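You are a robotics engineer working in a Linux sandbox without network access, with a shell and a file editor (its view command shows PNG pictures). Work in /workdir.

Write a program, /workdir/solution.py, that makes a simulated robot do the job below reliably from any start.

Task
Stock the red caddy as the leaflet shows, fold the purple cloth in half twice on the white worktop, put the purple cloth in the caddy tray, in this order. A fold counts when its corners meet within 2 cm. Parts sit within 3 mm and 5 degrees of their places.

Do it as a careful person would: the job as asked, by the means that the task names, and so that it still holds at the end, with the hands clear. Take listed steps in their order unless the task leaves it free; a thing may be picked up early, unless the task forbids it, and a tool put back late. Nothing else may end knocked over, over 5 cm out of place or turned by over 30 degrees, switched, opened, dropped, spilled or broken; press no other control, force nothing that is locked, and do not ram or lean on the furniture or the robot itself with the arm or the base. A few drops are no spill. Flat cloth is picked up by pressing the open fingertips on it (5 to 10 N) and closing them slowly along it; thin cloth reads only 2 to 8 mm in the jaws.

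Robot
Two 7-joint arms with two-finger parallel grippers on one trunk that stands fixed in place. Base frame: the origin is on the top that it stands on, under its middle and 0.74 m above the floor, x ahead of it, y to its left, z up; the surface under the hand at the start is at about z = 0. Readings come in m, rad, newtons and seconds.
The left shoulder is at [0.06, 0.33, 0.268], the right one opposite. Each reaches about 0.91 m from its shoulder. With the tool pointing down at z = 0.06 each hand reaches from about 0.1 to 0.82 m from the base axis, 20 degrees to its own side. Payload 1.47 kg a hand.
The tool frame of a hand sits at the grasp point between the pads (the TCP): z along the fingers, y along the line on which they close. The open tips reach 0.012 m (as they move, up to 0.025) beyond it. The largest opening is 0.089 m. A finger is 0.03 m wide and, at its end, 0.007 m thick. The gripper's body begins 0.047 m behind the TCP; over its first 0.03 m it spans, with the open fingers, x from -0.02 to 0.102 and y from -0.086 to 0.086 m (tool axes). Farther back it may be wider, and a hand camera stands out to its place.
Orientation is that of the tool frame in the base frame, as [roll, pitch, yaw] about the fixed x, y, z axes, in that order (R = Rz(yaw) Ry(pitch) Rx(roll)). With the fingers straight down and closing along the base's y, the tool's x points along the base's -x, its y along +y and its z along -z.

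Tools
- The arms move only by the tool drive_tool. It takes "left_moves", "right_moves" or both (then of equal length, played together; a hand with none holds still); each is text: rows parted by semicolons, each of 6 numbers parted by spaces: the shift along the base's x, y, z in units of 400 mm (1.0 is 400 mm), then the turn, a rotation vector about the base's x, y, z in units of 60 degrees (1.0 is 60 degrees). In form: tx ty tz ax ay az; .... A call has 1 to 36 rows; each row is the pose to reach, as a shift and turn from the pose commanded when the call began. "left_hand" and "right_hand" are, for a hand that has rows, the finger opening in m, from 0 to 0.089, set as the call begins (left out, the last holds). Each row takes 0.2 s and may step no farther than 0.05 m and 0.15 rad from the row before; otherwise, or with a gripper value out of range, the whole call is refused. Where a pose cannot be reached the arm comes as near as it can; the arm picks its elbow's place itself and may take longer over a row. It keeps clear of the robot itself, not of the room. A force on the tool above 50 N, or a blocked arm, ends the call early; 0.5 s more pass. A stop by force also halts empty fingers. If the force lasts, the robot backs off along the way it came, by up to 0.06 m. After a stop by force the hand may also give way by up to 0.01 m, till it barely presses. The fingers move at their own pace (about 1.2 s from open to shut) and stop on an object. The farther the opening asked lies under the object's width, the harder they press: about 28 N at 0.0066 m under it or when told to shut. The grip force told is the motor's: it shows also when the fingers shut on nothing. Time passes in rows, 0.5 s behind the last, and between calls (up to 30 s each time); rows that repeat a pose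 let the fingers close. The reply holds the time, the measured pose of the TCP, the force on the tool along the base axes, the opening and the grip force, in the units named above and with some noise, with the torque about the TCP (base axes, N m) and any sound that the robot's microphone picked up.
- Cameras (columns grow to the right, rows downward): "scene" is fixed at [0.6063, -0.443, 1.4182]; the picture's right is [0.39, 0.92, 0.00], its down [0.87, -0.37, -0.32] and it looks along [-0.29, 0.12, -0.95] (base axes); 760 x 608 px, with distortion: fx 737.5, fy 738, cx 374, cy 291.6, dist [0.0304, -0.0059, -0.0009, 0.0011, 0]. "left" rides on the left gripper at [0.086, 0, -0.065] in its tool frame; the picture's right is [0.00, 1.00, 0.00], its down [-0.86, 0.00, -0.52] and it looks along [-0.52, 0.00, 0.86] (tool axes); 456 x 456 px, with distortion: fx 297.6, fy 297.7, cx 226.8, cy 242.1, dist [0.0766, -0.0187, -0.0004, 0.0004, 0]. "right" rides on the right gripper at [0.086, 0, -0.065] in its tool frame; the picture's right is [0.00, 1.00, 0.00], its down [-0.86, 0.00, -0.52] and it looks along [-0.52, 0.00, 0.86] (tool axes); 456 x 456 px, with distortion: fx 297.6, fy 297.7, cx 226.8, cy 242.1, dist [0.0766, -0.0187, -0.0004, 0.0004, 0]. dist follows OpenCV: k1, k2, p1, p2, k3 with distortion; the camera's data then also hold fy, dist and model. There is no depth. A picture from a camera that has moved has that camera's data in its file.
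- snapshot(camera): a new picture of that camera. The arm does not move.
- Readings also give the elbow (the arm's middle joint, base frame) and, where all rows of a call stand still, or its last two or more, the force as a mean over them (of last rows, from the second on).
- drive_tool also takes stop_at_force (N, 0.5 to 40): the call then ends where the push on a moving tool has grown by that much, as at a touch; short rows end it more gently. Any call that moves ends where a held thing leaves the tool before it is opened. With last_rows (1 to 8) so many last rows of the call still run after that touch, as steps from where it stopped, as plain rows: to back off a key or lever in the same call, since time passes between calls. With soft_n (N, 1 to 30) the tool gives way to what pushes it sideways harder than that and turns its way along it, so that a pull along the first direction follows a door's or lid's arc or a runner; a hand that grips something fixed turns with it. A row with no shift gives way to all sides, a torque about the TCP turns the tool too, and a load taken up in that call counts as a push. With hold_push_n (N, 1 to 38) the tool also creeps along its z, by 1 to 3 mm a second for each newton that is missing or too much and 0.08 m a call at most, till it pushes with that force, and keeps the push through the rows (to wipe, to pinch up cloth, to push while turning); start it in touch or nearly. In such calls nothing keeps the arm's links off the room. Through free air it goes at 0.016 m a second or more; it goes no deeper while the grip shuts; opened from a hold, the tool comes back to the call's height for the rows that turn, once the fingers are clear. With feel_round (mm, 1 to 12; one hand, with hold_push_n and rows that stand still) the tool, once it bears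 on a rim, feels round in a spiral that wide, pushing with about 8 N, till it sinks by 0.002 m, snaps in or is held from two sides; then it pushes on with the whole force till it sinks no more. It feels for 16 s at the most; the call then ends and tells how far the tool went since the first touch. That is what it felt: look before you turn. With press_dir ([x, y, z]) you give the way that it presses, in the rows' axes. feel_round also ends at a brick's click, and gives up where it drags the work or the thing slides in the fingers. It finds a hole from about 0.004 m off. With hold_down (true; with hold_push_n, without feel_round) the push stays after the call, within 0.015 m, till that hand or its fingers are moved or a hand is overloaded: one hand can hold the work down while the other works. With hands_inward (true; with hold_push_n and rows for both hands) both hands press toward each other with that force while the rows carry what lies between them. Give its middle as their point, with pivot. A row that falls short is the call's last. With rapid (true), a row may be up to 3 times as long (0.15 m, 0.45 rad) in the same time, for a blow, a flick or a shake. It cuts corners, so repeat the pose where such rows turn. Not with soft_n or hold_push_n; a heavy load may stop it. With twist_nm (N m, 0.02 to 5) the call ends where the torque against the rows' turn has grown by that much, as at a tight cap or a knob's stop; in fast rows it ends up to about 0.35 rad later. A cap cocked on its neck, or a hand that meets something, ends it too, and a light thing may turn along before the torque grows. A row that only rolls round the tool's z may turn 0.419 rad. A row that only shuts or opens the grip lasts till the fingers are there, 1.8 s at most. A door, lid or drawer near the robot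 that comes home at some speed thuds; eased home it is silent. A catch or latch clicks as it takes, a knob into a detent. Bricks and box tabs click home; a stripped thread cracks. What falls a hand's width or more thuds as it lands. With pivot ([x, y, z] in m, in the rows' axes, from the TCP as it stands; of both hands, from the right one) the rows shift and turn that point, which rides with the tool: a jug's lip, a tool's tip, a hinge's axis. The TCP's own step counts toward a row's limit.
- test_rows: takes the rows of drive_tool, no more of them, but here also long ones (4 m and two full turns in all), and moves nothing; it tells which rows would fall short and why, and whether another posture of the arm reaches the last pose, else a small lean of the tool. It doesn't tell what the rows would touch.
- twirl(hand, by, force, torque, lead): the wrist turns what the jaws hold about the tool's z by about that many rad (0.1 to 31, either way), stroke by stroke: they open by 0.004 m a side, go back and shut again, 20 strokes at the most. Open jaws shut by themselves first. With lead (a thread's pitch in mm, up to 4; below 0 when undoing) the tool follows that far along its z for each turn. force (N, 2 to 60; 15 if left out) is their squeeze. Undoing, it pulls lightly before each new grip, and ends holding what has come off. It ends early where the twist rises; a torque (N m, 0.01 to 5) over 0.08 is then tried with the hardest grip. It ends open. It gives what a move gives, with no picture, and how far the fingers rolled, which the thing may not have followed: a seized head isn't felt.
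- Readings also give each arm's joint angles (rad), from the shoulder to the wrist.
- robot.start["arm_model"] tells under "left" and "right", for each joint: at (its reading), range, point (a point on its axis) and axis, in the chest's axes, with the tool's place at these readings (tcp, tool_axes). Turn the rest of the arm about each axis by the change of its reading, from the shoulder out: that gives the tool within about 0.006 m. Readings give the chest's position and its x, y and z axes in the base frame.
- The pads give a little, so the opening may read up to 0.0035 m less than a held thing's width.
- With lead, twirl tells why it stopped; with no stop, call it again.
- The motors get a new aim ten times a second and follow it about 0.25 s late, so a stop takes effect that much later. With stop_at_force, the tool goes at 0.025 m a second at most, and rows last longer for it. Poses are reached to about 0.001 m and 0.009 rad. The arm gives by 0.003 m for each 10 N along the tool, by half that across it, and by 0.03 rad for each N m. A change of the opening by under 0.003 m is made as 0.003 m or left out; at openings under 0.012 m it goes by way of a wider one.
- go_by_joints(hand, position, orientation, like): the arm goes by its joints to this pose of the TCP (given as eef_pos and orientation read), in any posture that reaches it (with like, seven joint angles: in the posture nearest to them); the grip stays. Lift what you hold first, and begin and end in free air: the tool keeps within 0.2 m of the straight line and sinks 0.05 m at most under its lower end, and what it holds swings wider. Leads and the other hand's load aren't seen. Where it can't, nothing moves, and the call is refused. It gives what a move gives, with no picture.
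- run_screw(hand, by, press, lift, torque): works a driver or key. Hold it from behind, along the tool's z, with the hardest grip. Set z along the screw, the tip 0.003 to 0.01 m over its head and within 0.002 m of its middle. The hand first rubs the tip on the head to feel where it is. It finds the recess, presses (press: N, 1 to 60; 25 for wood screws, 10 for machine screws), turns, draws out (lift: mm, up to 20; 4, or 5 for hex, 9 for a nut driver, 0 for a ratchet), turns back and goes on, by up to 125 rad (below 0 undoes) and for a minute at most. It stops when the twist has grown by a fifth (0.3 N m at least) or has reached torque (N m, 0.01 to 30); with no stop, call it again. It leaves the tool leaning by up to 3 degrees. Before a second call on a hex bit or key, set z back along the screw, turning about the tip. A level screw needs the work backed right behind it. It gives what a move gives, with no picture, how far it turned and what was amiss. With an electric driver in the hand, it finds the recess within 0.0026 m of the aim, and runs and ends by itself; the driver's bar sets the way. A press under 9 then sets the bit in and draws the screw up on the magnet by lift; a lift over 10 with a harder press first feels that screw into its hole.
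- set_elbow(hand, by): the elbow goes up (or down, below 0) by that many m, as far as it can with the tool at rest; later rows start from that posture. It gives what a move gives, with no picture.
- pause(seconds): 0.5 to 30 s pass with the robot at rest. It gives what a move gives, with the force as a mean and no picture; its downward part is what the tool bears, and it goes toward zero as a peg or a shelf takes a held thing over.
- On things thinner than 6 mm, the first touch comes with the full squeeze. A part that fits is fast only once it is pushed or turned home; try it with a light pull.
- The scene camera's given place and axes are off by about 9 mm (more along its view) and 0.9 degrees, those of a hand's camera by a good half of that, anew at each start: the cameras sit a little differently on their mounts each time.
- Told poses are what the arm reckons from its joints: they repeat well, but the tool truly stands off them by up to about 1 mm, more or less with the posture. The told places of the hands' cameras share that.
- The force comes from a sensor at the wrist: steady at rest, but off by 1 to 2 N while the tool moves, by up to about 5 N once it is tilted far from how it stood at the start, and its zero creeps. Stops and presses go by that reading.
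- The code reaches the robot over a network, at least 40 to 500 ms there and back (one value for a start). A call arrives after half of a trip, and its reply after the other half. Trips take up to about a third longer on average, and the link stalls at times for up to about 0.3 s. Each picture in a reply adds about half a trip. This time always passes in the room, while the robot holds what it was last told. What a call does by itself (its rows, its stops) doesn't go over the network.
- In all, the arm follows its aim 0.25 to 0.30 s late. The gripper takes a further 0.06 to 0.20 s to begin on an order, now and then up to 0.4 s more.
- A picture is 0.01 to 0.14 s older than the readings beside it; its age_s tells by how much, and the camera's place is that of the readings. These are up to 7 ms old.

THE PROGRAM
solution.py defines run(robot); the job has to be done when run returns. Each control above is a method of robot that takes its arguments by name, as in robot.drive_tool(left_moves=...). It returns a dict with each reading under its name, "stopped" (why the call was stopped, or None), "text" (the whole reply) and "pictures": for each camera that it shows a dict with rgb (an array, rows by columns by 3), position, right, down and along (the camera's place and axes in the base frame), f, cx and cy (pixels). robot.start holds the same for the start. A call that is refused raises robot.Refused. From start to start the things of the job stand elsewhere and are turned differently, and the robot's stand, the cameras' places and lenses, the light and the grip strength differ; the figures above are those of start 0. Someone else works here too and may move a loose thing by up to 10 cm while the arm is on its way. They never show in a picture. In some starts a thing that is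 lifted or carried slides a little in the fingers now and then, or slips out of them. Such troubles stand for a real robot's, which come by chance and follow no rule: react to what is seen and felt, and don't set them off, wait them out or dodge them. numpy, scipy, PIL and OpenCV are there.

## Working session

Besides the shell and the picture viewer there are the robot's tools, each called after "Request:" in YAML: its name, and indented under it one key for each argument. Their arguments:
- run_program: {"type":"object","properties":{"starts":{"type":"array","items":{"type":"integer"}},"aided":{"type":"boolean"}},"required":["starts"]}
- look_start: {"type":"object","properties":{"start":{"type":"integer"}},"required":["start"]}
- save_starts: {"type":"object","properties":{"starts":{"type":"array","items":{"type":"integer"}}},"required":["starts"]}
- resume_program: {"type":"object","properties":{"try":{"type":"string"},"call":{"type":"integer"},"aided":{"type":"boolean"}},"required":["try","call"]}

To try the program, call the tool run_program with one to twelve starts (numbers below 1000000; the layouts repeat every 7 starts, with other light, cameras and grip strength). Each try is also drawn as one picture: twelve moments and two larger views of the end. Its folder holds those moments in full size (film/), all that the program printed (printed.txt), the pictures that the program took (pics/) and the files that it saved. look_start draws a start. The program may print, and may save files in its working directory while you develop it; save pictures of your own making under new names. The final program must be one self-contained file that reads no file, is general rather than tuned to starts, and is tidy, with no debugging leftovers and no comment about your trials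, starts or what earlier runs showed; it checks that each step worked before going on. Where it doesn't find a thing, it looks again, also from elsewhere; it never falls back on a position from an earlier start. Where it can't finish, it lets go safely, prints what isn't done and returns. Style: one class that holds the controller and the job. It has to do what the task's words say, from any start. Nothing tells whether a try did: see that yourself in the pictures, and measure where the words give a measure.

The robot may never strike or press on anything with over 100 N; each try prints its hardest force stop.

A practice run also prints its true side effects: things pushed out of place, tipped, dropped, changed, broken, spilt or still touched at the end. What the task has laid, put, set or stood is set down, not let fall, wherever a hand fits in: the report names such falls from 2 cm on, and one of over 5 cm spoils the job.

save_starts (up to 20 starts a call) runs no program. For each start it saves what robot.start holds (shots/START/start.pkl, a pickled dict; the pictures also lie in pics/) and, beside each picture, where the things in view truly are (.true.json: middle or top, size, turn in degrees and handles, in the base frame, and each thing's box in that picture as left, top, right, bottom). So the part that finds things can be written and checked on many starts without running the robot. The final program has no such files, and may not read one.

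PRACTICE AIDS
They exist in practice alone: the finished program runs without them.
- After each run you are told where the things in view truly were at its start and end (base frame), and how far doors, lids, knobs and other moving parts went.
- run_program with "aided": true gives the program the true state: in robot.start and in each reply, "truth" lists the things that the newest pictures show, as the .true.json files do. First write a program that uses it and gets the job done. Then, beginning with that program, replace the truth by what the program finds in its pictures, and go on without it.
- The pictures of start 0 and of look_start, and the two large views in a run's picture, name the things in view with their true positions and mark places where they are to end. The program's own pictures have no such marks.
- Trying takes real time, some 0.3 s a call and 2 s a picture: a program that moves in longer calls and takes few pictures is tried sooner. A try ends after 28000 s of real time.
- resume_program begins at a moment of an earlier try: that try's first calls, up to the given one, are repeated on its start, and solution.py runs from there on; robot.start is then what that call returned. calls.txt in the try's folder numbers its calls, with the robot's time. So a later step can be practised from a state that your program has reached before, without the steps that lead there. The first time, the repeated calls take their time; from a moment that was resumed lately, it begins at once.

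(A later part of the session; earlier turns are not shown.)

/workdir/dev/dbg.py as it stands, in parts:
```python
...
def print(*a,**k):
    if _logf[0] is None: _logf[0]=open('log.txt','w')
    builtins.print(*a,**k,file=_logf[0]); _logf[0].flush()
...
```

Request:
run_program:
  starts: [110,111,112,113,114,115,116,117,118,119,120,121]
  aided: true

```text
start 110: the program ran to its end; ended at 635 s after 357 calls; force stops 0; side effects: none; picture: runs/087_start110/film.png
truly, at the start (base frame, m): cleaner can middle [0.207, -0.451, 0.067], turned 92.0 degrees; dye can middle [0.094, -0.624, 0.067], turned 150.0 degrees; developer can middle [0.216, -0.559, 0.067], turned 142.0 degrees; pocket lamp middle [0.242, -0.643, 0.052], turned 64.0 degrees; marking crayon middle [0.339, -0.518, 0.043], turned 58.0 degrees; purple cloth middle [0.227, -0.266, 0.019], its own corners [[0.198, -0.319, 0.001], [0.143, -0.22, 0.001], [0.334, -0.243, 0.001], [0.223, -0.389, 0.002]], 28% lying open; white worktop top [0.044, -0.24, 0.0], turned 90.0 degrees; caddy tray top [0.255, 0.095, 0.004], turned 90.0 degrees; clipboard middle [-0.148, -0.73, 0.009], turned 94.0 degrees; red caddy middle [0.217, 0.095, 0.021], turned 90.0 degrees
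truly, at the end (base frame, m): cleaner can middle [0.108, -0.004, 0.071], turned 149.0 degrees; dye can middle [0.109, 0.058, 0.071], turned -51.0 degrees; developer can middle [-0.01, 0.151, 0.026], turned -3.0 degrees; pocket lamp middle [0.242, -0.643, 0.052], turned 64.0 degrees; marking crayon middle [0.339, -0.518, 0.043], turned 58.0 degrees; purple cloth middle [0.227, -0.266, 0.019], its own corners [[0.198, -0.319, 0.001], [0.143, -0.22, 0.001], [0.334, -0.243, 0.001], [0.223, -0.389, 0.002]], 28% lying open; white worktop top [0.044, -0.24, 0.0], turned 90.0 degrees; caddy tray top [0.254, 0.095, 0.004], turned 90.0 degrees; clipboard middle [-0.148, -0.73, 0.009], turned 94.0 degrees; lap joint middle [0.232, 0.75, 0.008], turned 95.0 degrees; leaflet middle [-0.211, 1.09, 0.133], turned 90.0 degrees

start 111: the program crashed; ended at 288 s after 165 calls; force stops 0; side effects: none; picture: runs/087_start111/film.png
truly, at the start (base frame, m): cleaner can middle [0.228, -0.463, 0.067], turned 131.0 degrees; dye can middle [0.075, -0.676, 0.067], turned 136.0 degrees; developer can middle [0.033, -0.518, 0.067], turned 167.0 degrees; pocket lamp middle [0.115, -0.518, 0.052], turned 96.0 degrees; marking crayon middle [0.355, -0.521, 0.043], turned 116.0 degrees; purple cloth middle [0.227, -0.266, 0.019], its own corners [[0.198, -0.319, 0.001], [0.143, -0.22, 0.001], [0.334, -0.243, 0.001], [0.223, -0.389, 0.002]], 28% lying open; white worktop top [0.044, -0.24, 0.0], turned 90.0 degrees; caddy tray top [0.255, 0.095, 0.004], turned 90.0 degrees; clipboard middle [-0.148, -0.73, 0.009], turned 94.0 degrees
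truly, at the end (base frame, m): cleaner can middle [0.108, -0.003, 0.071], turned -175.0 degrees; dye can middle [0.107, 0.057, 0.071], turned -53.0 degrees; developer can middle [0.108, 0.158, 0.071], turned 71.0 degrees; pocket lamp middle [0.109, 0.108, 0.056], turned -107.0 degrees; marking crayon middle [0.108, 0.204, 0.047], turned 68.0 degrees; purple cloth middle [0.227, -0.266, 0.019], its own corners [[0.198, -0.319, 0.001], [0.143, -0.22, 0.001], [0.334, -0.243, 0.001], [0.223, -0.389, 0.002]], 28% lying open; white worktop top [0.044, -0.24, 0.0], turned 90.0 degrees; caddy tray top [0.255, 0.095, 0.004], turned 90.0 degrees; red caddy middle [0.217, 0.095, 0.021], turned 90.0 degrees
Traceback (most recent call last):
  File "solution.py", line 2003, in run
    try: j.run()
         ~~~~~^^
  File "solution.py", line 1731, in run
    step()
    ~~~~^^
  File "solution.py", line 1708, in fold_and_stow
    stage, failed, self.tried = self.next_step(plan, stage), False, []
                                ~~~~~~~~~~~~~~^^^^^^^^^^^^^
  File "solution.py", line 1854, in g
    try: r=f(*a,**k)
           ~^^^^^^^^
  File "solution.py", line 1697, in next_step
    return self.spread(plan, stage)
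           ~~~~~~~~~~~^^^^^^^^^^^^^
  File "solution.py", line 1566, in spread
    tip = self.best_tip(plan, "left", 60)
  File "solution.py", line 1945, in bt2
    t=bt(pl,h,*a)
  File "solution.py", line 1462, in best_tip
    for tip in sorted(tips_of(plan) if plan else [], key=cost):
               ~~~~~~^^^^^^^^^^^^^^^^^^^^^^^^^^^^^^^^^^^^^^^^^
  File "solution.py", line 1460, in cost
    + sum(0.3 * nearness(np.linalg.norm(tip.at - at), 0.03) for at in self.tried))
      ~~~^^^^^^^^^^^^^^^^^^^^^^^^^^^^^^^^^^^^^^^^^^^^^^^^^^^^^^^^^^^^^^^^^^^^^^^^
  File "solution.py", line 1460, in <genexpr>
    + sum(0.3 * nearness(np.linalg.norm(tip.at - at), 0.03) for at in self.tried))
                                        ~~~~~~~^~~~
ValueError: setting an array element with a sequence. The requested array has an inhomogeneous shape after 2 dimensions. The detected shape was (2, 3) + inhomogeneous part.

start 112: the program ran to its end; ended at 695 s after 485 calls; force stops 0; side effects: none; picture: runs/087_start112/film.png
truly, at the start (base frame, m): cleaner can middle [0.195, -0.527, 0.067], turned 83.0 degrees; dye can middle [0.066, -0.681, 0.067], turned 103.0 degrees; developer can middle [0.158, -0.412, 0.067], turned 142.0 degrees; pocket lamp middle [0.325, -0.622, 0.052], turned 75.0 degrees; marking crayon middle [0.267, -0.491, 0.043], turned 96.0 degrees; purple cloth middle [0.227, -0.266, 0.019], its own corners [[0.198, -0.319, 0.001], [0.143, -0.22, 0.001], [0.334, -0.242, 0.001], [0.223, -0.389, 0.002]], 28% lying open; white worktop top [0.044, -0.24, 0.0], turned 90.0 degrees; caddy tray top [0.254, 0.095, 0.004], turned 90.0 degrees; clipboard middle [-0.148, -0.73, 0.009], turned 94.0 degrees; red caddy middle [0.217, 0.095, 0.021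], turned 90.0 degrees
truly, at the end (base frame, m): cleaner can middle [0.223, -0.019, 0.071], turned 146.0 degrees; dye can middle [0.228, 0.041, 0.071], turned -116.0 degrees; developer can middle [0.234, 0.141, 0.071], turned -121.0 degrees; pocket lamp middle [0.232, 0.09, 0.056], turned -156.0 degrees; marking crayon middle [0.104, 0.217, 0.012], turned 91.0 degrees; purple cloth middle [0.227, -0.266, 0.019], its own corners [[0.198, -0.319, 0.001], [0.143, -0.22, 0.001], [0.334, -0.242, 0.001], [0.223, -0.389, 0.002]], 28% lying open; white worktop top [0.044, -0.24, 0.0], turned 90.0 degrees; caddy tray top [0.377, 0.068, 0.004], turned 86.0 degrees; red caddy middle [0.339, 0.07, 0.021], turned 86.0 degrees; lap joint middle [0.232, 0.75, 0.008], turned 95.0 degrees; leaflet middle [-0.212, 1.09, 0.133], turned 90.0 degrees

start 113: the program crashed; ended at 312 s after 164 calls; force stops 0; side effects: none; picture: runs/087_start113/film.png
truly, at the start (base frame, m): cleaner can middle [0.162, -0.429, 0.067], turned 122.0 degrees; dye can middle [0.072, -0.643, 0.067], turned 143.0 degrees; developer can middle [-0.009, -0.491, 0.067], turned 146.0 degrees; pocket lamp middle [0.207, -0.605, 0.052], turned 119.0 degrees; marking crayon middle [0.259, -0.405, 0.043], turned 79.0 degrees; purple cloth middle [0.227, -0.266, 0.019], its own corners [[0.198, -0.319, 0.001], [0.143, -0.22, 0.001], [0.334, -0.242, 0.001], [0.223, -0.389, 0.002]], 28% lying open; white worktop top [0.044, -0.24, 0.0], turned 90.0 degrees; caddy tray top [0.254, 0.095, 0.004], turned 90.0 degrees; clipboard middle [-0.148, -0.73, 0.009], turned 94.0 degrees; red caddy middle [0.217, 0.095, 0.021], turned 90.0 degrees
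truly, at the end (base frame, m): cleaner can middle [0.108, -0.003, 0.071], turned 178.0 degrees; dye can middle [0.107, 0.058, 0.071], turned -50.0 degrees; developer can middle [0.108, 0.156, 0.071], turned -58.0 degrees; pocket lamp middle [0.108, 0.108, 0.056], turned -95.0 degrees; marking crayon middle [0.107, 0.204, 0.047], turned 25.0 degrees; purple cloth middle [0.227, -0.266, 0.019], its own corners [[0.198, -0.319, 0.001], [0.143, -0.22, 0.001], [0.334, -0.242, 0.001], [0.223, -0.389, 0.002]], 28% lying open; white worktop top [0.044, -0.24, 0.0], turned 90.0 degrees; caddy tray top [0.255, 0.095, 0.004], turned 90.0 degrees; red caddy middle [0.217, 0.095, 0.021], turned 90.0 degrees
Traceback (most recent call last):
  File "solution.py", line 2003, in run
    try: j.run()
         ~~~~~^^
  File "solution.py", line 1731, in run
    step()
    ~~~~^^
  File "solution.py", line 1708, in fold_and_stow
    stage, failed, self.tried = self.next_step(plan, stage), False, []
                                ~~~~~~~~~~~~~~^^^^^^^^^^^^^
  File "solution.py", line 1854, in g
    try: r=f(*a,**k)
           ~^^^^^^^^
  File "solution.py", line 1697, in next_step
    return self.spread(plan, stage)
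           ~~~~~~~~~~~^^^^^^^^^^^^^
  File "solution.py", line 1566, in spread
    tip = self.best_tip(plan, "left", 60)
  File "solution.py", line 1945, in bt2
    t=bt(pl,h,*a)
  File "solution.py", line 1462, in best_tip
    for tip in sorted(tips_of(plan) if plan else [], key=cost):
               ~~~~~~^^^^^^^^^^^^^^^^^^^^^^^^^^^^^^^^^^^^^^^^^
  File "solution.py", line 1460, in cost
    + sum(0.3 * nearness(np.linalg.norm(tip.at - at), 0.03) for at in self.tried))
      ~~~^^^^^^^^^^^^^^^^^^^^^^^^^^^^^^^^^^^^^^^^^^^^^^^^^^^^^^^^^^^^^^^^^^^^^^^^
  File "solution.py", line 1460, in <genexpr>
    + sum(0.3 * nearness(np.linalg.norm(tip.at - at), 0.03) for at in self.tried))
                                        ~~~~~~~^~~~
ValueError: setting an array element with a sequence. The requested array has an inhomogeneous shape after 2 dimensions. The detected shape was (2, 3) + inhomogeneous part.

start 114: the program crashed; ended at 251 s after 135 calls; force stops 0; side effects: none; picture: runs/087_start114/film.png
truly, at the start (base frame, m): cleaner can middle [0.177, -0.435, 0.067], turned 121.0 degrees; dye can middle [0.082, -0.662, 0.067], turned 121.0 degrees; developer can middle [0.086, -0.477, 0.067], turned 155.0 degrees; pocket lamp middle [0.163, -0.543, 0.052], turned 89.0 degrees; marking crayon middle [0.228, -0.609, 0.043], turned 125.0 degrees; purple cloth middle [0.227, -0.266, 0.019], its own corners [[0.198, -0.319, 0.001], [0.143, -0.22, 0.001], [0.334, -0.242, 0.001], [0.223, -0.389, 0.002]], 28% lying open; white worktop top [0.044, -0.24, 0.0], turned 90.0 degrees; caddy tray top [0.254, 0.095, 0.004], turned 90.0 degrees; clipboard middle [-0.148, -0.73, 0.009], turned 94.0 degrees; red caddy middle [0.217, 0.095, 0.021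], turned 90.0 degrees
truly, at the end (base frame, m): cleaner can middle [0.108, -0.003, 0.071], turned 154.0 degrees; dye can middle [0.108, 0.057, 0.071], turned -68.0 degrees; developer can middle [0.108, 0.158, 0.071], turned -60.0 degrees; pocket lamp middle [0.108, 0.108, 0.056], turned -123.0 degrees; marking crayon middle [0.108, 0.204, 0.047], turned 107.0 degrees; purple cloth middle [0.227, -0.266, 0.019], its own corners [[0.198, -0.319, 0.001], [0.143, -0.22, 0.001], [0.334, -0.242, 0.001], [0.223, -0.389, 0.002]], 28% lying open; white worktop top [0.044, -0.24, 0.0], turned 90.0 degrees; caddy tray top [0.255, 0.095, 0.004], turned 90.0 degrees; red caddy middle [0.217, 0.095, 0.021], turned 90.0 degrees
Traceback (most recent call last):
  File "solution.py", line 2003, in run
    try: j.run()
         ~~~~~^^
  File "solution.py", line 1731, in run
    step()
    ~~~~^^
  File "solution.py", line 1708, in fold_and_stow
    stage, failed, self.tried = self.next_step(plan, stage), False, []
                                ~~~~~~~~~~~~~~^^^^^^^^^^^^^
  File "solution.py", line 1854, in g
    try: r=f(*a,**k)
           ~^^^^^^^^
  File "solution.py", line 1697, in next_step
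    return self.spread(plan, stage)
           ~~~~~~~~~~~^^^^^^^^^^^^^
  File "solution.py", line 1566, in spread
    tip = self.best_tip(plan, "left", 60)
  File "solution.py", line 1945, in bt2
    t=bt(pl,h,*a)
  File "solution.py", line 1462, in best_tip
    for tip in sorted(tips_of(plan) if plan else [], key=cost):
               ~~~~~~^^^^^^^^^^^^^^^^^^^^^^^^^^^^^^^^^^^^^^^^^
  File "solution.py", line 1460, in cost
    + sum(0.3 * nearness(np.linalg.norm(tip.at - at), 0.03) for at in self.tried))
      ~~~^^^^^^^^^^^^^^^^^^^^^^^^^^^^^^^^^^^^^^^^^^^^^^^^^^^^^^^^^^^^^^^^^^^^^^^^
  File "solution.py", line 1460, in <genexpr>
    + sum(0.3 * nearness(np.linalg.norm(tip.at - at), 0.03) for at in self.tried))
                                        ~~~~~~~^~~~
ValueError: setting an array element with a sequence. The requested array has an inhomogeneous shape after 2 dimensions. The detected shape was (2, 3) + inhomogeneous part.

start 115: the program crashed; ended at 275 s after 127 calls; force stops 0; side effects: none; picture: runs/087_start115/film.png
truly, at the start (base frame, m): cleaner can middle [0.204, -0.557, 0.067], turned 148.0 degrees; dye can middle [0.107, -0.674, 0.067], turned 88.0 degrees; developer can middle [0.173, -0.39, 0.067], turned 120.0 degrees; pocket lamp middle [0.205, -0.682, 0.052], turned 96.0 degrees; marking crayon middle [0.367, -0.449, 0.043], turned 64.0 degrees; purple cloth middle [0.227, -0.266, 0.019], its own corners [[0.198, -0.319, 0.001], [0.143, -0.22, 0.001], [0.334, -0.243, 0.001], [0.223, -0.389, 0.002]], 28% lying open; white worktop top [0.044, -0.24, 0.0], turned 90.0 degrees; caddy tray top [0.255, 0.095, 0.004], turned 90.0 degrees; clipboard middle [-0.148, -0.73, 0.009], turned 94.0 degrees; red caddy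 middle [0.217, 0.095, 0.021], turned 90.0 degrees
truly, at the end (base frame, m): cleaner can middle [0.108, -0.004, 0.071], turned -141.0 degrees; dye can middle [0.108, 0.058, 0.071], turned -108.0 degrees; developer can middle [0.107, 0.157, 0.071], turned -144.0 degrees; pocket lamp middle [0.107, 0.108, 0.056], turned -112.0 degrees; marking crayon middle [0.108, 0.204, 0.047], turned 6.0 degrees; purple cloth middle [0.227, -0.266, 0.019], its own corners [[0.198, -0.319, 0.001], [0.143, -0.22, 0.001], [0.334, -0.243, 0.001], [0.223, -0.389, 0.002]], 28% lying open; white worktop top [0.044, -0.24, 0.0], turned 90.0 degrees; caddy tray top [0.255, 0.095, 0.004], turned 90.0 degrees; red caddy middle [0.217, 0.095, 0.021], turned 90.0 degrees
Traceback (most recent call last):
  File "solution.py", line 2003, in run
    try: j.run()
         ~~~~~^^
  File "solution.py", line 1731, in run
    step()
    ~~~~^^
  File "solution.py", line 1708, in fold_and_stow
    stage, failed, self.tried = self.next_step(plan, stage), False, []
                                ~~~~~~~~~~~~~~^^^^^^^^^^^^^
  File "solution.py", line 1854, in g
    try: r=f(*a,**k)
           ~^^^^^^^^
  File "solution.py", line 1697, in next_step
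    return self.spread(plan, stage)
           ~~~~~~~~~~~^^^^^^^^^^^^^
  File "solution.py", line 1566, in spread
    tip = self.best_tip(plan, "left", 60)
  File "solution.py", line 1945, in bt2
    t=bt(pl,h,*a)
  File "solution.py", line 1462, in best_tip
    for tip in sorted(tips_of(plan) if plan else [], key=cost):
               ~~~~~~^^^^^^^^^^^^^^^^^^^^^^^^^^^^^^^^^^^^^^^^^
  File "solution.py", line 1460, in cost
    + sum(0.3 * nearness(np.linalg.norm(tip.at - at), 0.03) for at in self.tried))
      ~~~^^^^^^^^^^^^^^^^^^^^^^^^^^^^^^^^^^^^^^^^^^^^^^^^^^^^^^^^^^^^^^^^^^^^^^^^
  File "solution.py", line 1460, in <genexpr>
    + sum(0.3 * nearness(np.linalg.norm(tip.at - at), 0.03) for at in self.tried))
                                        ~~~~~~~^~~~
ValueError: setting an array element with a sequence. The requested array has an inhomogeneous shape after 2 dimensions. The detected shape was (2, 3) + inhomogeneous part.

start 116: the program crashed; ended at 366 s after 170 calls; force stops 0; side effects: none; picture: runs/087_start116/film.png
truly, at the start (base frame, m): cleaner can middle [0.342, -0.459, 0.067], turned 99.0 degrees; dye can middle [0.081, -0.7, 0.067], turned 114.0 degrees; developer can middle [0.011, -0.541, 0.067], turned 148.0 degrees; pocket lamp middle [0.145, -0.571, 0.052], turned 84.0 degrees; marking crayon middle [0.195, -0.607, 0.043], turned 69.0 degrees; purple cloth middle [0.227, -0.266, 0.019], its own corners [[0.198, -0.319, 0.001], [0.143, -0.22, 0.001], [0.334, -0.242, 0.001], [0.223, -0.389, 0.002]], 28% lying open; white worktop top [0.044, -0.24, 0.0], turned 90.0 degrees; caddy tray top [0.254, 0.095, 0.004], turned 90.0 degrees; clipboard middle [-0.148, -0.73, 0.009], turned 94.0 degrees; red caddy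 middle [0.217, 0.095, 0.021], turned 90.0 degrees
truly, at the end (base frame, m): cleaner can middle [0.107, -0.003, 0.071], turned 141.0 degrees; dye can middle [0.108, 0.059, 0.071], turned -29.0 degrees; developer can middle [0.107, 0.156, 0.071], turned -24.0 degrees; pocket lamp middle [0.108, 0.108, 0.056], turned -123.0 degrees; marking crayon middle [0.108, 0.204, 0.047], turned 46.0 degrees; purple cloth middle [0.227, -0.266, 0.019], its own corners [[0.198, -0.319, 0.001], [0.143, -0.22, 0.001], [0.334, -0.242, 0.001], [0.223, -0.389, 0.002]], 28% lying open; white worktop top [0.044, -0.24, 0.0], turned 90.0 degrees; caddy tray top [0.255, 0.095, 0.004], turned 90.0 degrees; red caddy middle [0.217, 0.095, 0.021], turned 90.0 degrees
Traceback (most recent call last):
  File "solution.py", line 2003, in run
    try: j.run()
         ~~~~~^^
  File "solution.py", line 1731, in run
    step()
    ~~~~^^
  File "solution.py", line 1708, in fold_and_stow
    stage, failed, self.tried = self.next_step(plan, stage), False, []
                                ~~~~~~~~~~~~~~^^^^^^^^^^^^^
  File "solution.py", line 1854, in g
    try: r=f(*a,**k)
           ~^^^^^^^^
  File "solution.py", line 1697, in next_step
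    return self.spread(plan, stage)
           ~~~~~~~~~~~^^^^^^^^^^^^^
  File "solution.py", line 1566, in spread
    tip = self.best_tip(plan, "left", 60)
  File "solution.py", line 1945, in bt2
    t=bt(pl,h,*a)
  File "solution.py", line 1462, in best_tip
    for tip in sorted(tips_of(plan) if plan else [], key=cost):
               ~~~~~~^^^^^^^^^^^^^^^^^^^^^^^^^^^^^^^^^^^^^^^^^
  File "solution.py", line 1460, in cost
    + sum(0.3 * nearness(np.linalg.norm(tip.at - at), 0.03) for at in self.tried))
      ~~~^^^^^^^^^^^^^^^^^^^^^^^^^^^^^^^^^^^^^^^^^^^^^^^^^^^^^^^^^^^^^^^^^^^^^^^^
  File "solution.py", line 1460, in <genexpr>
    + sum(0.3 * nearness(np.linalg.norm(tip.at - at), 0.03) for at in self.tried))
                                        ~~~~~~~^~~~
ValueError: setting an array element with a sequence. The requested array has an inhomogeneous shape after 2 dimensions. The detected shape was (2, 3) + inhomogeneous part.

start 117: the program crashed; ended at 260 s after 128 calls; force stops 0; side effects: none; picture: runs/087_start117/film.png
truly, at the start (base frame, m): cleaner can middle [0.207, -0.451, 0.067], turned 92.0 degrees; dye can middle [0.094, -0.624, 0.067], turned 150.0 degrees; developer can middle [0.216, -0.559, 0.067], turned 142.0 degrees; pocket lamp middle [0.242, -0.643, 0.052], turned 64.0 degrees; marking crayon middle [0.339, -0.518, 0.043], turned 58.0 degrees; purple cloth middle [0.227, -0.266, 0.019], its own corners [[0.198, -0.319, 0.001], [0.143, -0.22, 0.001], [0.334, -0.243, 0.001], [0.223, -0.389, 0.002]], 28% lying open; caddy tray top [0.255, 0.095, 0.004], turned 90.0 degrees; clipboard middle [-0.148, -0.73, 0.009], turned 94.0 degrees; red caddy middle [0.217, 0.095, 0.021], turned 90.0 degrees
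truly, at the end (base frame, m): cleaner can middle [0.108, -0.003, 0.071], turned 143.0 degrees; dye can middle [0.108, 0.059, 0.071], turned -43.0 degrees; developer can middle [0.108, 0.156, 0.071], turned -77.0 degrees; pocket lamp middle [0.108, 0.108, 0.056], turned -152.0 degrees; marking crayon middle [0.108, 0.205, 0.047], turned 14.0 degrees; purple cloth middle [0.227, -0.266, 0.019], its own corners [[0.198, -0.319, 0.001], [0.143, -0.22, 0.001], [0.334, -0.243, 0.001], [0.223, -0.389, 0.002]], 28% lying open; white worktop top [0.044, -0.24, 0.0], turned 90.0 degrees; caddy tray top [0.255, 0.095, 0.004], turned 90.0 degrees; red caddy middle [0.217, 0.095, 0.021], turned 90.0 degrees
Traceback (most recent call last):
  File "solution.py", line 2003, in run
    try: j.run()
         ~~~~~^^
  File "solution.py", line 1731, in run
    step()
    ~~~~^^
  File "solution.py", line 1708, in fold_and_stow
    stage, failed, self.tried = self.next_step(plan, stage), False, []
                                ~~~~~~~~~~~~~~^^^^^^^^^^^^^
  File "solution.py", line 1854, in g
    try: r=f(*a,**k)
           ~^^^^^^^^
  File "solution.py", line 1697, in next_step
    return self.spread(plan, stage)
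           ~~~~~~~~~~~^^^^^^^^^^^^^
  File "solution.py", line 1566, in spread
    tip = self.best_tip(plan, "left", 60)
  File "solution.py", line 1945, in bt2
    t=bt(pl,h,*a)
  File "solution.py", line 1462, in best_tip
    for tip in sorted(tips_of(plan) if plan else [], key=cost):
               ~~~~~~^^^^^^^^^^^^^^^^^^^^^^^^^^^^^^^^^^^^^^^^^
  File "solution.py", line 1460, in cost
    + sum(0.3 * nearness(np.linalg.norm(tip.at - at), 0.03) for at in self.tried))
      ~~~^^^^^^^^^^^^^^^^^^^^^^^^^^^^^^^^^^^^^^^^^^^^^^^^^^^^^^^^^^^^^^^^^^^^^^^^
  File "solution.py", line 1460, in <genexpr>
    + sum(0.3 * nearness(np.linalg.norm(tip.at - at), 0.03) for at in self.tried))
                                        ~~~~~~~^~~~
ValueError: setting an array element with a sequence. The requested array has an inhomogeneous shape after 2 dimensions. The detected shape was (2, 3) + inhomogeneous part.

start 118: the program crashed; ended at 235 s after 128 calls; force stops 0; side effects: none; picture: runs/087_start118/film.png
truly, at the start (base frame, m): cleaner can middle [0.228, -0.463, 0.067], turned 131.0 degrees; dye can middle [0.075, -0.676, 0.067], turned 136.0 degrees; developer can middle [0.033, -0.518, 0.067], turned 167.0 degrees; pocket lamp middle [0.115, -0.518, 0.052], turned 96.0 degrees; marking crayon middle [0.355, -0.521, 0.043], turned 116.0 degrees; purple cloth middle [0.227, -0.266, 0.019], its own corners [[0.198, -0.319, 0.001], [0.143, -0.22, 0.001], [0.334, -0.242, 0.001], [0.223, -0.389, 0.002]], 28% lying open; white worktop top [0.044, -0.24, 0.0], turned 90.0 degrees; caddy tray top [0.254, 0.095, 0.004], turned 90.0 degrees; clipboard middle [-0.148, -0.73, 0.009], turned 94.0 degrees; red caddy middle [0.217, 0.095, 0.021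], turned 90.0 degrees
truly, at the end (base frame, m): cleaner can middle [0.108, -0.002, 0.071], turned -174.0 degrees; dye can middle [0.108, 0.057, 0.071], turned -53.0 degrees; developer can middle [0.107, 0.158, 0.071], turned -26.0 degrees; pocket lamp middle [0.107, 0.108, 0.056], turned -107.0 degrees; marking crayon middle [0.107, 0.205, 0.047], turned 69.0 degrees; purple cloth middle [0.227, -0.266, 0.019], its own corners [[0.198, -0.319, 0.001], [0.143, -0.22, 0.001], [0.334, -0.242, 0.001], [0.223, -0.389, 0.002]], 28% lying open; white worktop top [0.044, -0.24, 0.0], turned 90.0 degrees; caddy tray top [0.254, 0.095, 0.004], turned 90.0 degrees; red caddy middle [0.217, 0.095, 0.021], turned 90.0 degrees
Traceback (most recent call last):
  File "solution.py", line 2003, in run
    try: j.run()
         ~~~~~^^
  File "solution.py", line 1731, in run
    step()
    ~~~~^^
  File "solution.py", line 1708, in fold_and_stow
    stage, failed, self.tried = self.next_step(plan, stage), False, []
                                ~~~~~~~~~~~~~~^^^^^^^^^^^^^
  File "solution.py", line 1854, in g
    try: r=f(*a,**k)
           ~^^^^^^^^
  File "solution.py", line 1697, in next_step
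    return self.spread(plan, stage)
           ~~~~~~~~~~~^^^^^^^^^^^^^
  File "solution.py", line 1566, in spread
    tip = self.best_tip(plan, "left", 60)
  File "solution.py", line 1945, in bt2
    t=bt(pl,h,*a)
  File "solution.py", line 1462, in best_tip
    for tip in sorted(tips_of(plan) if plan else [], key=cost):
               ~~~~~~^^^^^^^^^^^^^^^^^^^^^^^^^^^^^^^^^^^^^^^^^
  File "solution.py", line 1460, in cost
    + sum(0.3 * nearness(np.linalg.norm(tip.at - at), 0.03) for at in self.tried))
      ~~~^^^^^^^^^^^^^^^^^^^^^^^^^^^^^^^^^^^^^^^^^^^^^^^^^^^^^^^^^^^^^^^^^^^^^^^^
  File "solution.py", line 1460, in <genexpr>
    + sum(0.3 * nearness(np.linalg.norm(tip.at - at), 0.03) for at in self.tried))
                                        ~~~~~~~^~~~
ValueError: setting an array element with a sequence. The requested array has an inhomogeneous shape after 2 dimensions. The detected shape was (2, 3) + inhomogeneous part.

start 119: the program crashed; ended at 457 s after 282 calls; force stops 0; side effects: none; picture: runs/087_start119/film.png
truly, at the start (base frame, m): cleaner can middle [0.195, -0.527, 0.067], turned 83.0 degrees; dye can middle [0.066, -0.681, 0.067], turned 103.0 degrees; developer can middle [0.158, -0.412, 0.067], turned 142.0 degrees; pocket lamp middle [0.324, -0.622, 0.052], turned 75.0 degrees; marking crayon middle [0.267, -0.491, 0.043], turned 96.0 degrees; purple cloth middle [0.227, -0.266, 0.019], its own corners [[0.198, -0.319, 0.001], [0.143, -0.22, 0.001], [0.334, -0.243, 0.001], [0.223, -0.389, 0.002]], 28% lying open; white worktop top [0.044, -0.24, 0.0], turned 90.0 degrees; caddy tray top [0.255, 0.095, 0.004], turned 90.0 degrees; red caddy middle [0.217, 0.095, 0.021], turned 90.0 degrees; clipboard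 middle [-0.148, -0.73, 0.009], turned 94.0 degrees
truly, at the end (base frame, m): cleaner can middle [0.107, -0.003, 0.071], turned 154.0 degrees; dye can middle [0.108, 0.058, 0.071], turned -83.0 degrees; developer can middle [0.108, 0.158, 0.071], turned -116.0 degrees; pocket lamp middle [0.108, 0.108, 0.056], turned -152.0 degrees; marking crayon middle [0.108, 0.205, 0.047], turned -55.0 degrees; purple cloth middle [0.227, -0.266, 0.019], its own corners [[0.198, -0.319, 0.001], [0.143, -0.22, 0.001], [0.334, -0.243, 0.001], [0.223, -0.389, 0.002]], 28% lying open; white worktop top [0.044, -0.24, 0.0], turned 90.0 degrees; caddy tray top [0.255, 0.095, 0.004], turned 90.0 degrees; red caddy middle [0.217, 0.095, 0.021], turned 90.0 degrees
Traceback (most recent call last):
  File "solution.py", line 2003, in run
    try: j.run()
         ~~~~~^^
  File "solution.py", line 1731, in run
    step()
    ~~~~^^
  File "solution.py", line 1708, in fold_and_stow
    stage, failed, self.tried = self.next_step(plan, stage), False, []
                                ~~~~~~~~~~~~~~^^^^^^^^^^^^^
  File "solution.py", line 1854, in g
    try: r=f(*a,**k)
           ~^^^^^^^^
  File "solution.py", line 1697, in next_step
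    return self.spread(plan, stage)
           ~~~~~~~~~~~^^^^^^^^^^^^^
  File "solution.py", line 1566, in spread
    tip = self.best_tip(plan, "left", 60)
  File "solution.py", line 1945, in bt2
    t=bt(pl,h,*a)
  File "solution.py", line 1462, in best_tip
    for tip in sorted(tips_of(plan) if plan else [], key=cost):
               ~~~~~~^^^^^^^^^^^^^^^^^^^^^^^^^^^^^^^^^^^^^^^^^
  File "solution.py", line 1460, in cost
    + sum(0.3 * nearness(np.linalg.norm(tip.at - at), 0.03) for at in self.tried))
      ~~~^^^^^^^^^^^^^^^^^^^^^^^^^^^^^^^^^^^^^^^^^^^^^^^^^^^^^^^^^^^^^^^^^^^^^^^^
  File "solution.py", line 1460, in <genexpr>
    + sum(0.3 * nearness(np.linalg.norm(tip.at - at), 0.03) for at in self.tried))
                                        ~~~~~~~^~~~
ValueError: setting an array element with a sequence. The requested array has an inhomogeneous shape after 2 dimensions. The detected shape was (2, 3) + inhomogeneous part.

start 120: the program crashed; ended at 244 s after 136 calls; force stops 0; side effects: none; picture: runs/087_start120/film.png
truly, at the start (base frame, m): cleaner can middle [0.162, -0.429, 0.067], turned 122.0 degrees; dye can middle [0.072, -0.643, 0.067], turned 143.0 degrees; developer can middle [-0.009, -0.491, 0.067], turned 146.0 degrees; pocket lamp middle [0.207, -0.605, 0.052], turned 119.0 degrees; marking crayon middle [0.259, -0.405, 0.043], turned 79.0 degrees; purple cloth middle [0.227, -0.266, 0.019], its own corners [[0.198, -0.319, 0.001], [0.143, -0.22, 0.001], [0.334, -0.242, 0.001], [0.223, -0.389, 0.002]], 28% lying open; white worktop top [0.044, -0.24, 0.0], turned 90.0 degrees; caddy tray top [0.254, 0.095, 0.004], turned 90.0 degrees; red caddy middle [0.217, 0.095, 0.021], turned 90.0 degrees; clipboard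 middle [-0.148, -0.73, 0.009], turned 94.0 degrees
truly, at the end (base frame, m): cleaner can middle [0.107, -0.003, 0.071], turned 177.0 degrees; dye can middle [0.108, 0.058, 0.071], turned -45.0 degrees; developer can middle [0.107, 0.158, 0.071], turned -66.0 degrees; pocket lamp middle [0.108, 0.108, 0.056], turned -96.0 degrees; marking crayon middle [0.108, 0.204, 0.047], turned 24.0 degrees; purple cloth middle [0.227, -0.266, 0.019], its own corners [[0.198, -0.319, 0.001], [0.143, -0.22, 0.001], [0.334, -0.242, 0.001], [0.223, -0.389, 0.002]], 28% lying open; white worktop top [0.044, -0.24, 0.0], turned 90.0 degrees; caddy tray top [0.255, 0.095, 0.004], turned 90.0 degrees; red caddy middle [0.217, 0.095, 0.021], turned 90.0 degrees
Traceback (most recent call last):
  File "solution.py", line 2003, in run
    try: j.run()
         ~~~~~^^
  File "solution.py", line 1731, in run
    step()
    ~~~~^^
  File "solution.py", line 1708, in fold_and_stow
    stage, failed, self.tried = self.next_step(plan, stage), False, []
                                ~~~~~~~~~~~~~~^^^^^^^^^^^^^
  File "solution.py", line 1854, in g
    try: r=f(*a,**k)
           ~^^^^^^^^
  File "solution.py", line 1697, in next_step
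    return self.spread(plan, stage)
           ~~~~~~~~~~~^^^^^^^^^^^^^
  File "solution.py", line 1566, in spread
    tip = self.best_tip(plan, "left", 60)
  File "solution.py", line 1945, in bt2
    t=bt(pl,h,*a)
  File "solution.py", line 1462, in best_tip
    for tip in sorted(tips_of(plan) if plan else [], key=cost):
               ~~~~~~^^^^^^^^^^^^^^^^^^^^^^^^^^^^^^^^^^^^^^^^^
  File "solution.py", line 1460, in cost
    + sum(0.3 * nearness(np.linalg.norm(tip.at - at), 0.03) for at in self.tried))
      ~~~^^^^^^^^^^^^^^^^^^^^^^^^^^^^^^^^^^^^^^^^^^^^^^^^^^^^^^^^^^^^^^^^^^^^^^^^
  File "solution.py", line 1460, in <genexpr>
    + sum(0.3 * nearness(np.linalg.norm(tip.at - at), 0.03) for at in self.tried))
                                        ~~~~~~~^~~~
ValueError: setting an array element with a sequence. The requested array has an inhomogeneous shape after 2 dimensions. The detected shape was (2, 3) + inhomogeneous part.

start 121: the program crashed; ended at 255 s after 129 calls; force stops 0; side effects: none; picture: runs/087_start121/film.png
truly, at the start (base frame, m): cleaner can middle [0.177, -0.435, 0.067], turned 121.0 degrees; dye can middle [0.082, -0.662, 0.067], turned 121.0 degrees; developer can middle [0.086, -0.477, 0.067], turned 155.0 degrees; pocket lamp middle [0.163, -0.543, 0.052], turned 89.0 degrees; marking crayon middle [0.228, -0.609, 0.043], turned 125.0 degrees; purple cloth middle [0.227, -0.266, 0.019], its own corners [[0.198, -0.319, 0.001], [0.143, -0.22, 0.001], [0.334, -0.242, 0.001], [0.223, -0.389, 0.002]], 28% lying open; white worktop top [0.044, -0.24, 0.0], turned 90.0 degrees; caddy tray top [0.254, 0.095, 0.004], turned 90.0 degrees; clipboard middle [-0.148, -0.73, 0.009], turned 94.0 degrees; red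 caddy middle [0.217, 0.095, 0.021], turned 90.0 degrees
truly, at the end (base frame, m): cleaner can middle [0.108, -0.004, 0.071], turned 160.0 degrees; dye can middle [0.107, 0.057, 0.071], turned -68.0 degrees; developer can middle [0.109, 0.157, 0.071], turned -61.0 degrees; pocket lamp middle [0.108, 0.108, 0.056], turned -123.0 degrees; marking crayon middle [0.109, 0.204, 0.047], turned 109.0 degrees; purple cloth middle [0.227, -0.266, 0.019], its own corners [[0.198, -0.319, 0.001], [0.143, -0.22, 0.001], [0.334, -0.242, 0.001], [0.223, -0.389, 0.002]], 28% lying open; white worktop top [0.044, -0.24, 0.0], turned 90.0 degrees; caddy tray top [0.255, 0.095, 0.004], turned 90.0 degrees; red caddy middle [0.217, 0.095, 0.021], turned 90.0 degrees
Traceback (most recent call last):
  File "solution.py", line 2003, in run
    try: j.run()
         ~~~~~^^
  File "solution.py", line 1731, in run
    step()
    ~~~~^^
  File "solution.py", line 1708, in fold_and_stow
    stage, failed, self.tried = self.next_step(plan, stage), False, []
                                ~~~~~~~~~~~~~~^^^^^^^^^^^^^
  File "solution.py", line 1854, in g
    try: r=f(*a,**k)
           ~^^^^^^^^
  File "solution.py", line 1697, in next_step
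    return self.spread(plan, stage)
           ~~~~~~~~~~~^^^^^^^^^^^^^
  File "solution.py", line 1566, in spread
    tip = self.best_tip(plan, "left", 60)
  File "solution.py", line 1945, in bt2
    t=bt(pl,h,*a)
  File "solution.py", line 1462, in best_tip
    for tip in sorted(tips_of(plan) if plan else [], key=cost):
               ~~~~~~^^^^^^^^^^^^^^^^^^^^^^^^^^^^^^^^^^^^^^^^^
  File "solution.py", line 1460, in cost
    + sum(0.3 * nearness(np.linalg.norm(tip.at - at), 0.03) for at in self.tried))
      ~~~^^^^^^^^^^^^^^^^^^^^^^^^^^^^^^^^^^^^^^^^^^^^^^^^^^^^^^^^^^^^^^^^^^^^^^^^
  File "solution.py", line 1460, in <genexpr>
    + sum(0.3 * nearness(np.linalg.norm(tip.at - at), 0.03) for at in self.tried))
                                        ~~~~~~~^~~~
ValueError: setting an array element with a sequence. The requested array has an inhomogeneous shape after 2 dimensions. The detected shape was (2, 3) + inhomogeneous part.
```

```bash
cd /workdir; cat > dev/rs.sh <<'E'
#!/bin/bash
for d in "$@"; do echo "== $(basename $d) $(grep KIND $d/log.txt) $(grep -o 'STOCKED [0-9]*' $d/log.txt) | $(tail -2 $d/log.txt | tr '\n' ' ' | cut -c1-70)"
sed -n '/STOCKED/,$p' $d/log.txt | python3 -c "
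import sys,re
o=[];last=''
for l in sys.stdin:
    if '] view' in l: last=l
    m=re.search(r'\[(\d+) s(\d+)\] next_step view (\w+) -> (\w+)',l)
    if m: o.append('%s(%s)'%(m.group(4),m.group(1)))
    m=re.search(r'stretch  -> 0.(\d\d\d)',l)
    if m: o.append('s'+m.group(1))
    m=re.search(r'view .*gaps \[ *(\d+) +(\d+) +(\d+)\]',l)
    if m and (int(m.group(3))<45 or int(m.group(2))<30): o.append('g%s/%s'%(m.group(2),m.group(3)))
    if l.startswith('Trying'): o.append('!'+l[14:44].strip())
    if 'SHORT' in l: o.append('SHORT')
    if 'REFUSED' in l: o.append('REF')
    if 'SOUND' in l: o.append('SOUND')
print('   ',' '.join(o))"; done
E
chmod +x dev/rs.sh; dev/rs.sh runs/087_*
```

```text
== 087_start110 KIND ('lay_out', 2, 'left')  | Giving up: the developer can could not be stocked. Not done: stock the
    
== 087_start111 KIND ('stretch', 3, 'right') STOCKED 278 | STOCKED 278.6 real 371 {'left': [[193.0, 182.0, 158.0], [-0.00271, -0.
    
== 087_start112 KIND ('fold_first', 2, 'left')  | Giving up: the crayon could not be stocked. Not done: stock the caddy;
    
== 087_start113 KIND ('fold_first', 1, 'right') STOCKED 302 | STOCKED 302.1 real 345 {'left': [[201.0, 187.0, 167.0], [-0.00124, -0.
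    
== 087_start114 KIND ('lay_out', 1, 'right') STOCKED 243 | STOCKED 243.9 real 298 {'left': [[177.0, 164.0, 141.0], [0.00139, 0.00
    
== 087_start115 KIND ('stretch', 2, 'left') STOCKED 264 | STOCKED 264.7 real 331 {'left': [[218.0, 199.0, 174.0], [-1e-05, 0.002
    
== 087_start116 KIND ('stow', 1, 'right') STOCKED 355 | STOCKED 355.0 real 396 {'left': [[186.0, 168.0, 149.0], [0.00515, -0.0
    
== 087_start117 KIND ('stow', 1, 'right') STOCKED 250 | STOCKED 250.7 real 314 {'left': [[199.0, 189.0, 176.0], [-0.00695, -0.
    
== 087_start118 KIND ('stow', 1, 'right') STOCKED 227 | STOCKED 227.2 real 310 {'left': [[213.0, 210.0, 202.0], [0.00015, -0.0
    
== 087_start119 KIND ('fold_second', 1, 'left') STOCKED 449 | STOCKED 449.2 real 500 {'left': [[221.0, 202.0, 181.0], [0.00219, 0.00
    
== 087_start120 KIND ('fold_second', 2, 'right') STOCKED 237 | STOCKED 237.5 real 283 {'left': [[218.0, 198.0, 179.0], [-0.00509, 0.0
    
== 087_start121 KIND None STOCKED 245 | STOCKED 245.6 real 286 {'left': [[183.0, 174.0, 156.0], [-0.00036, 0.0
    
```

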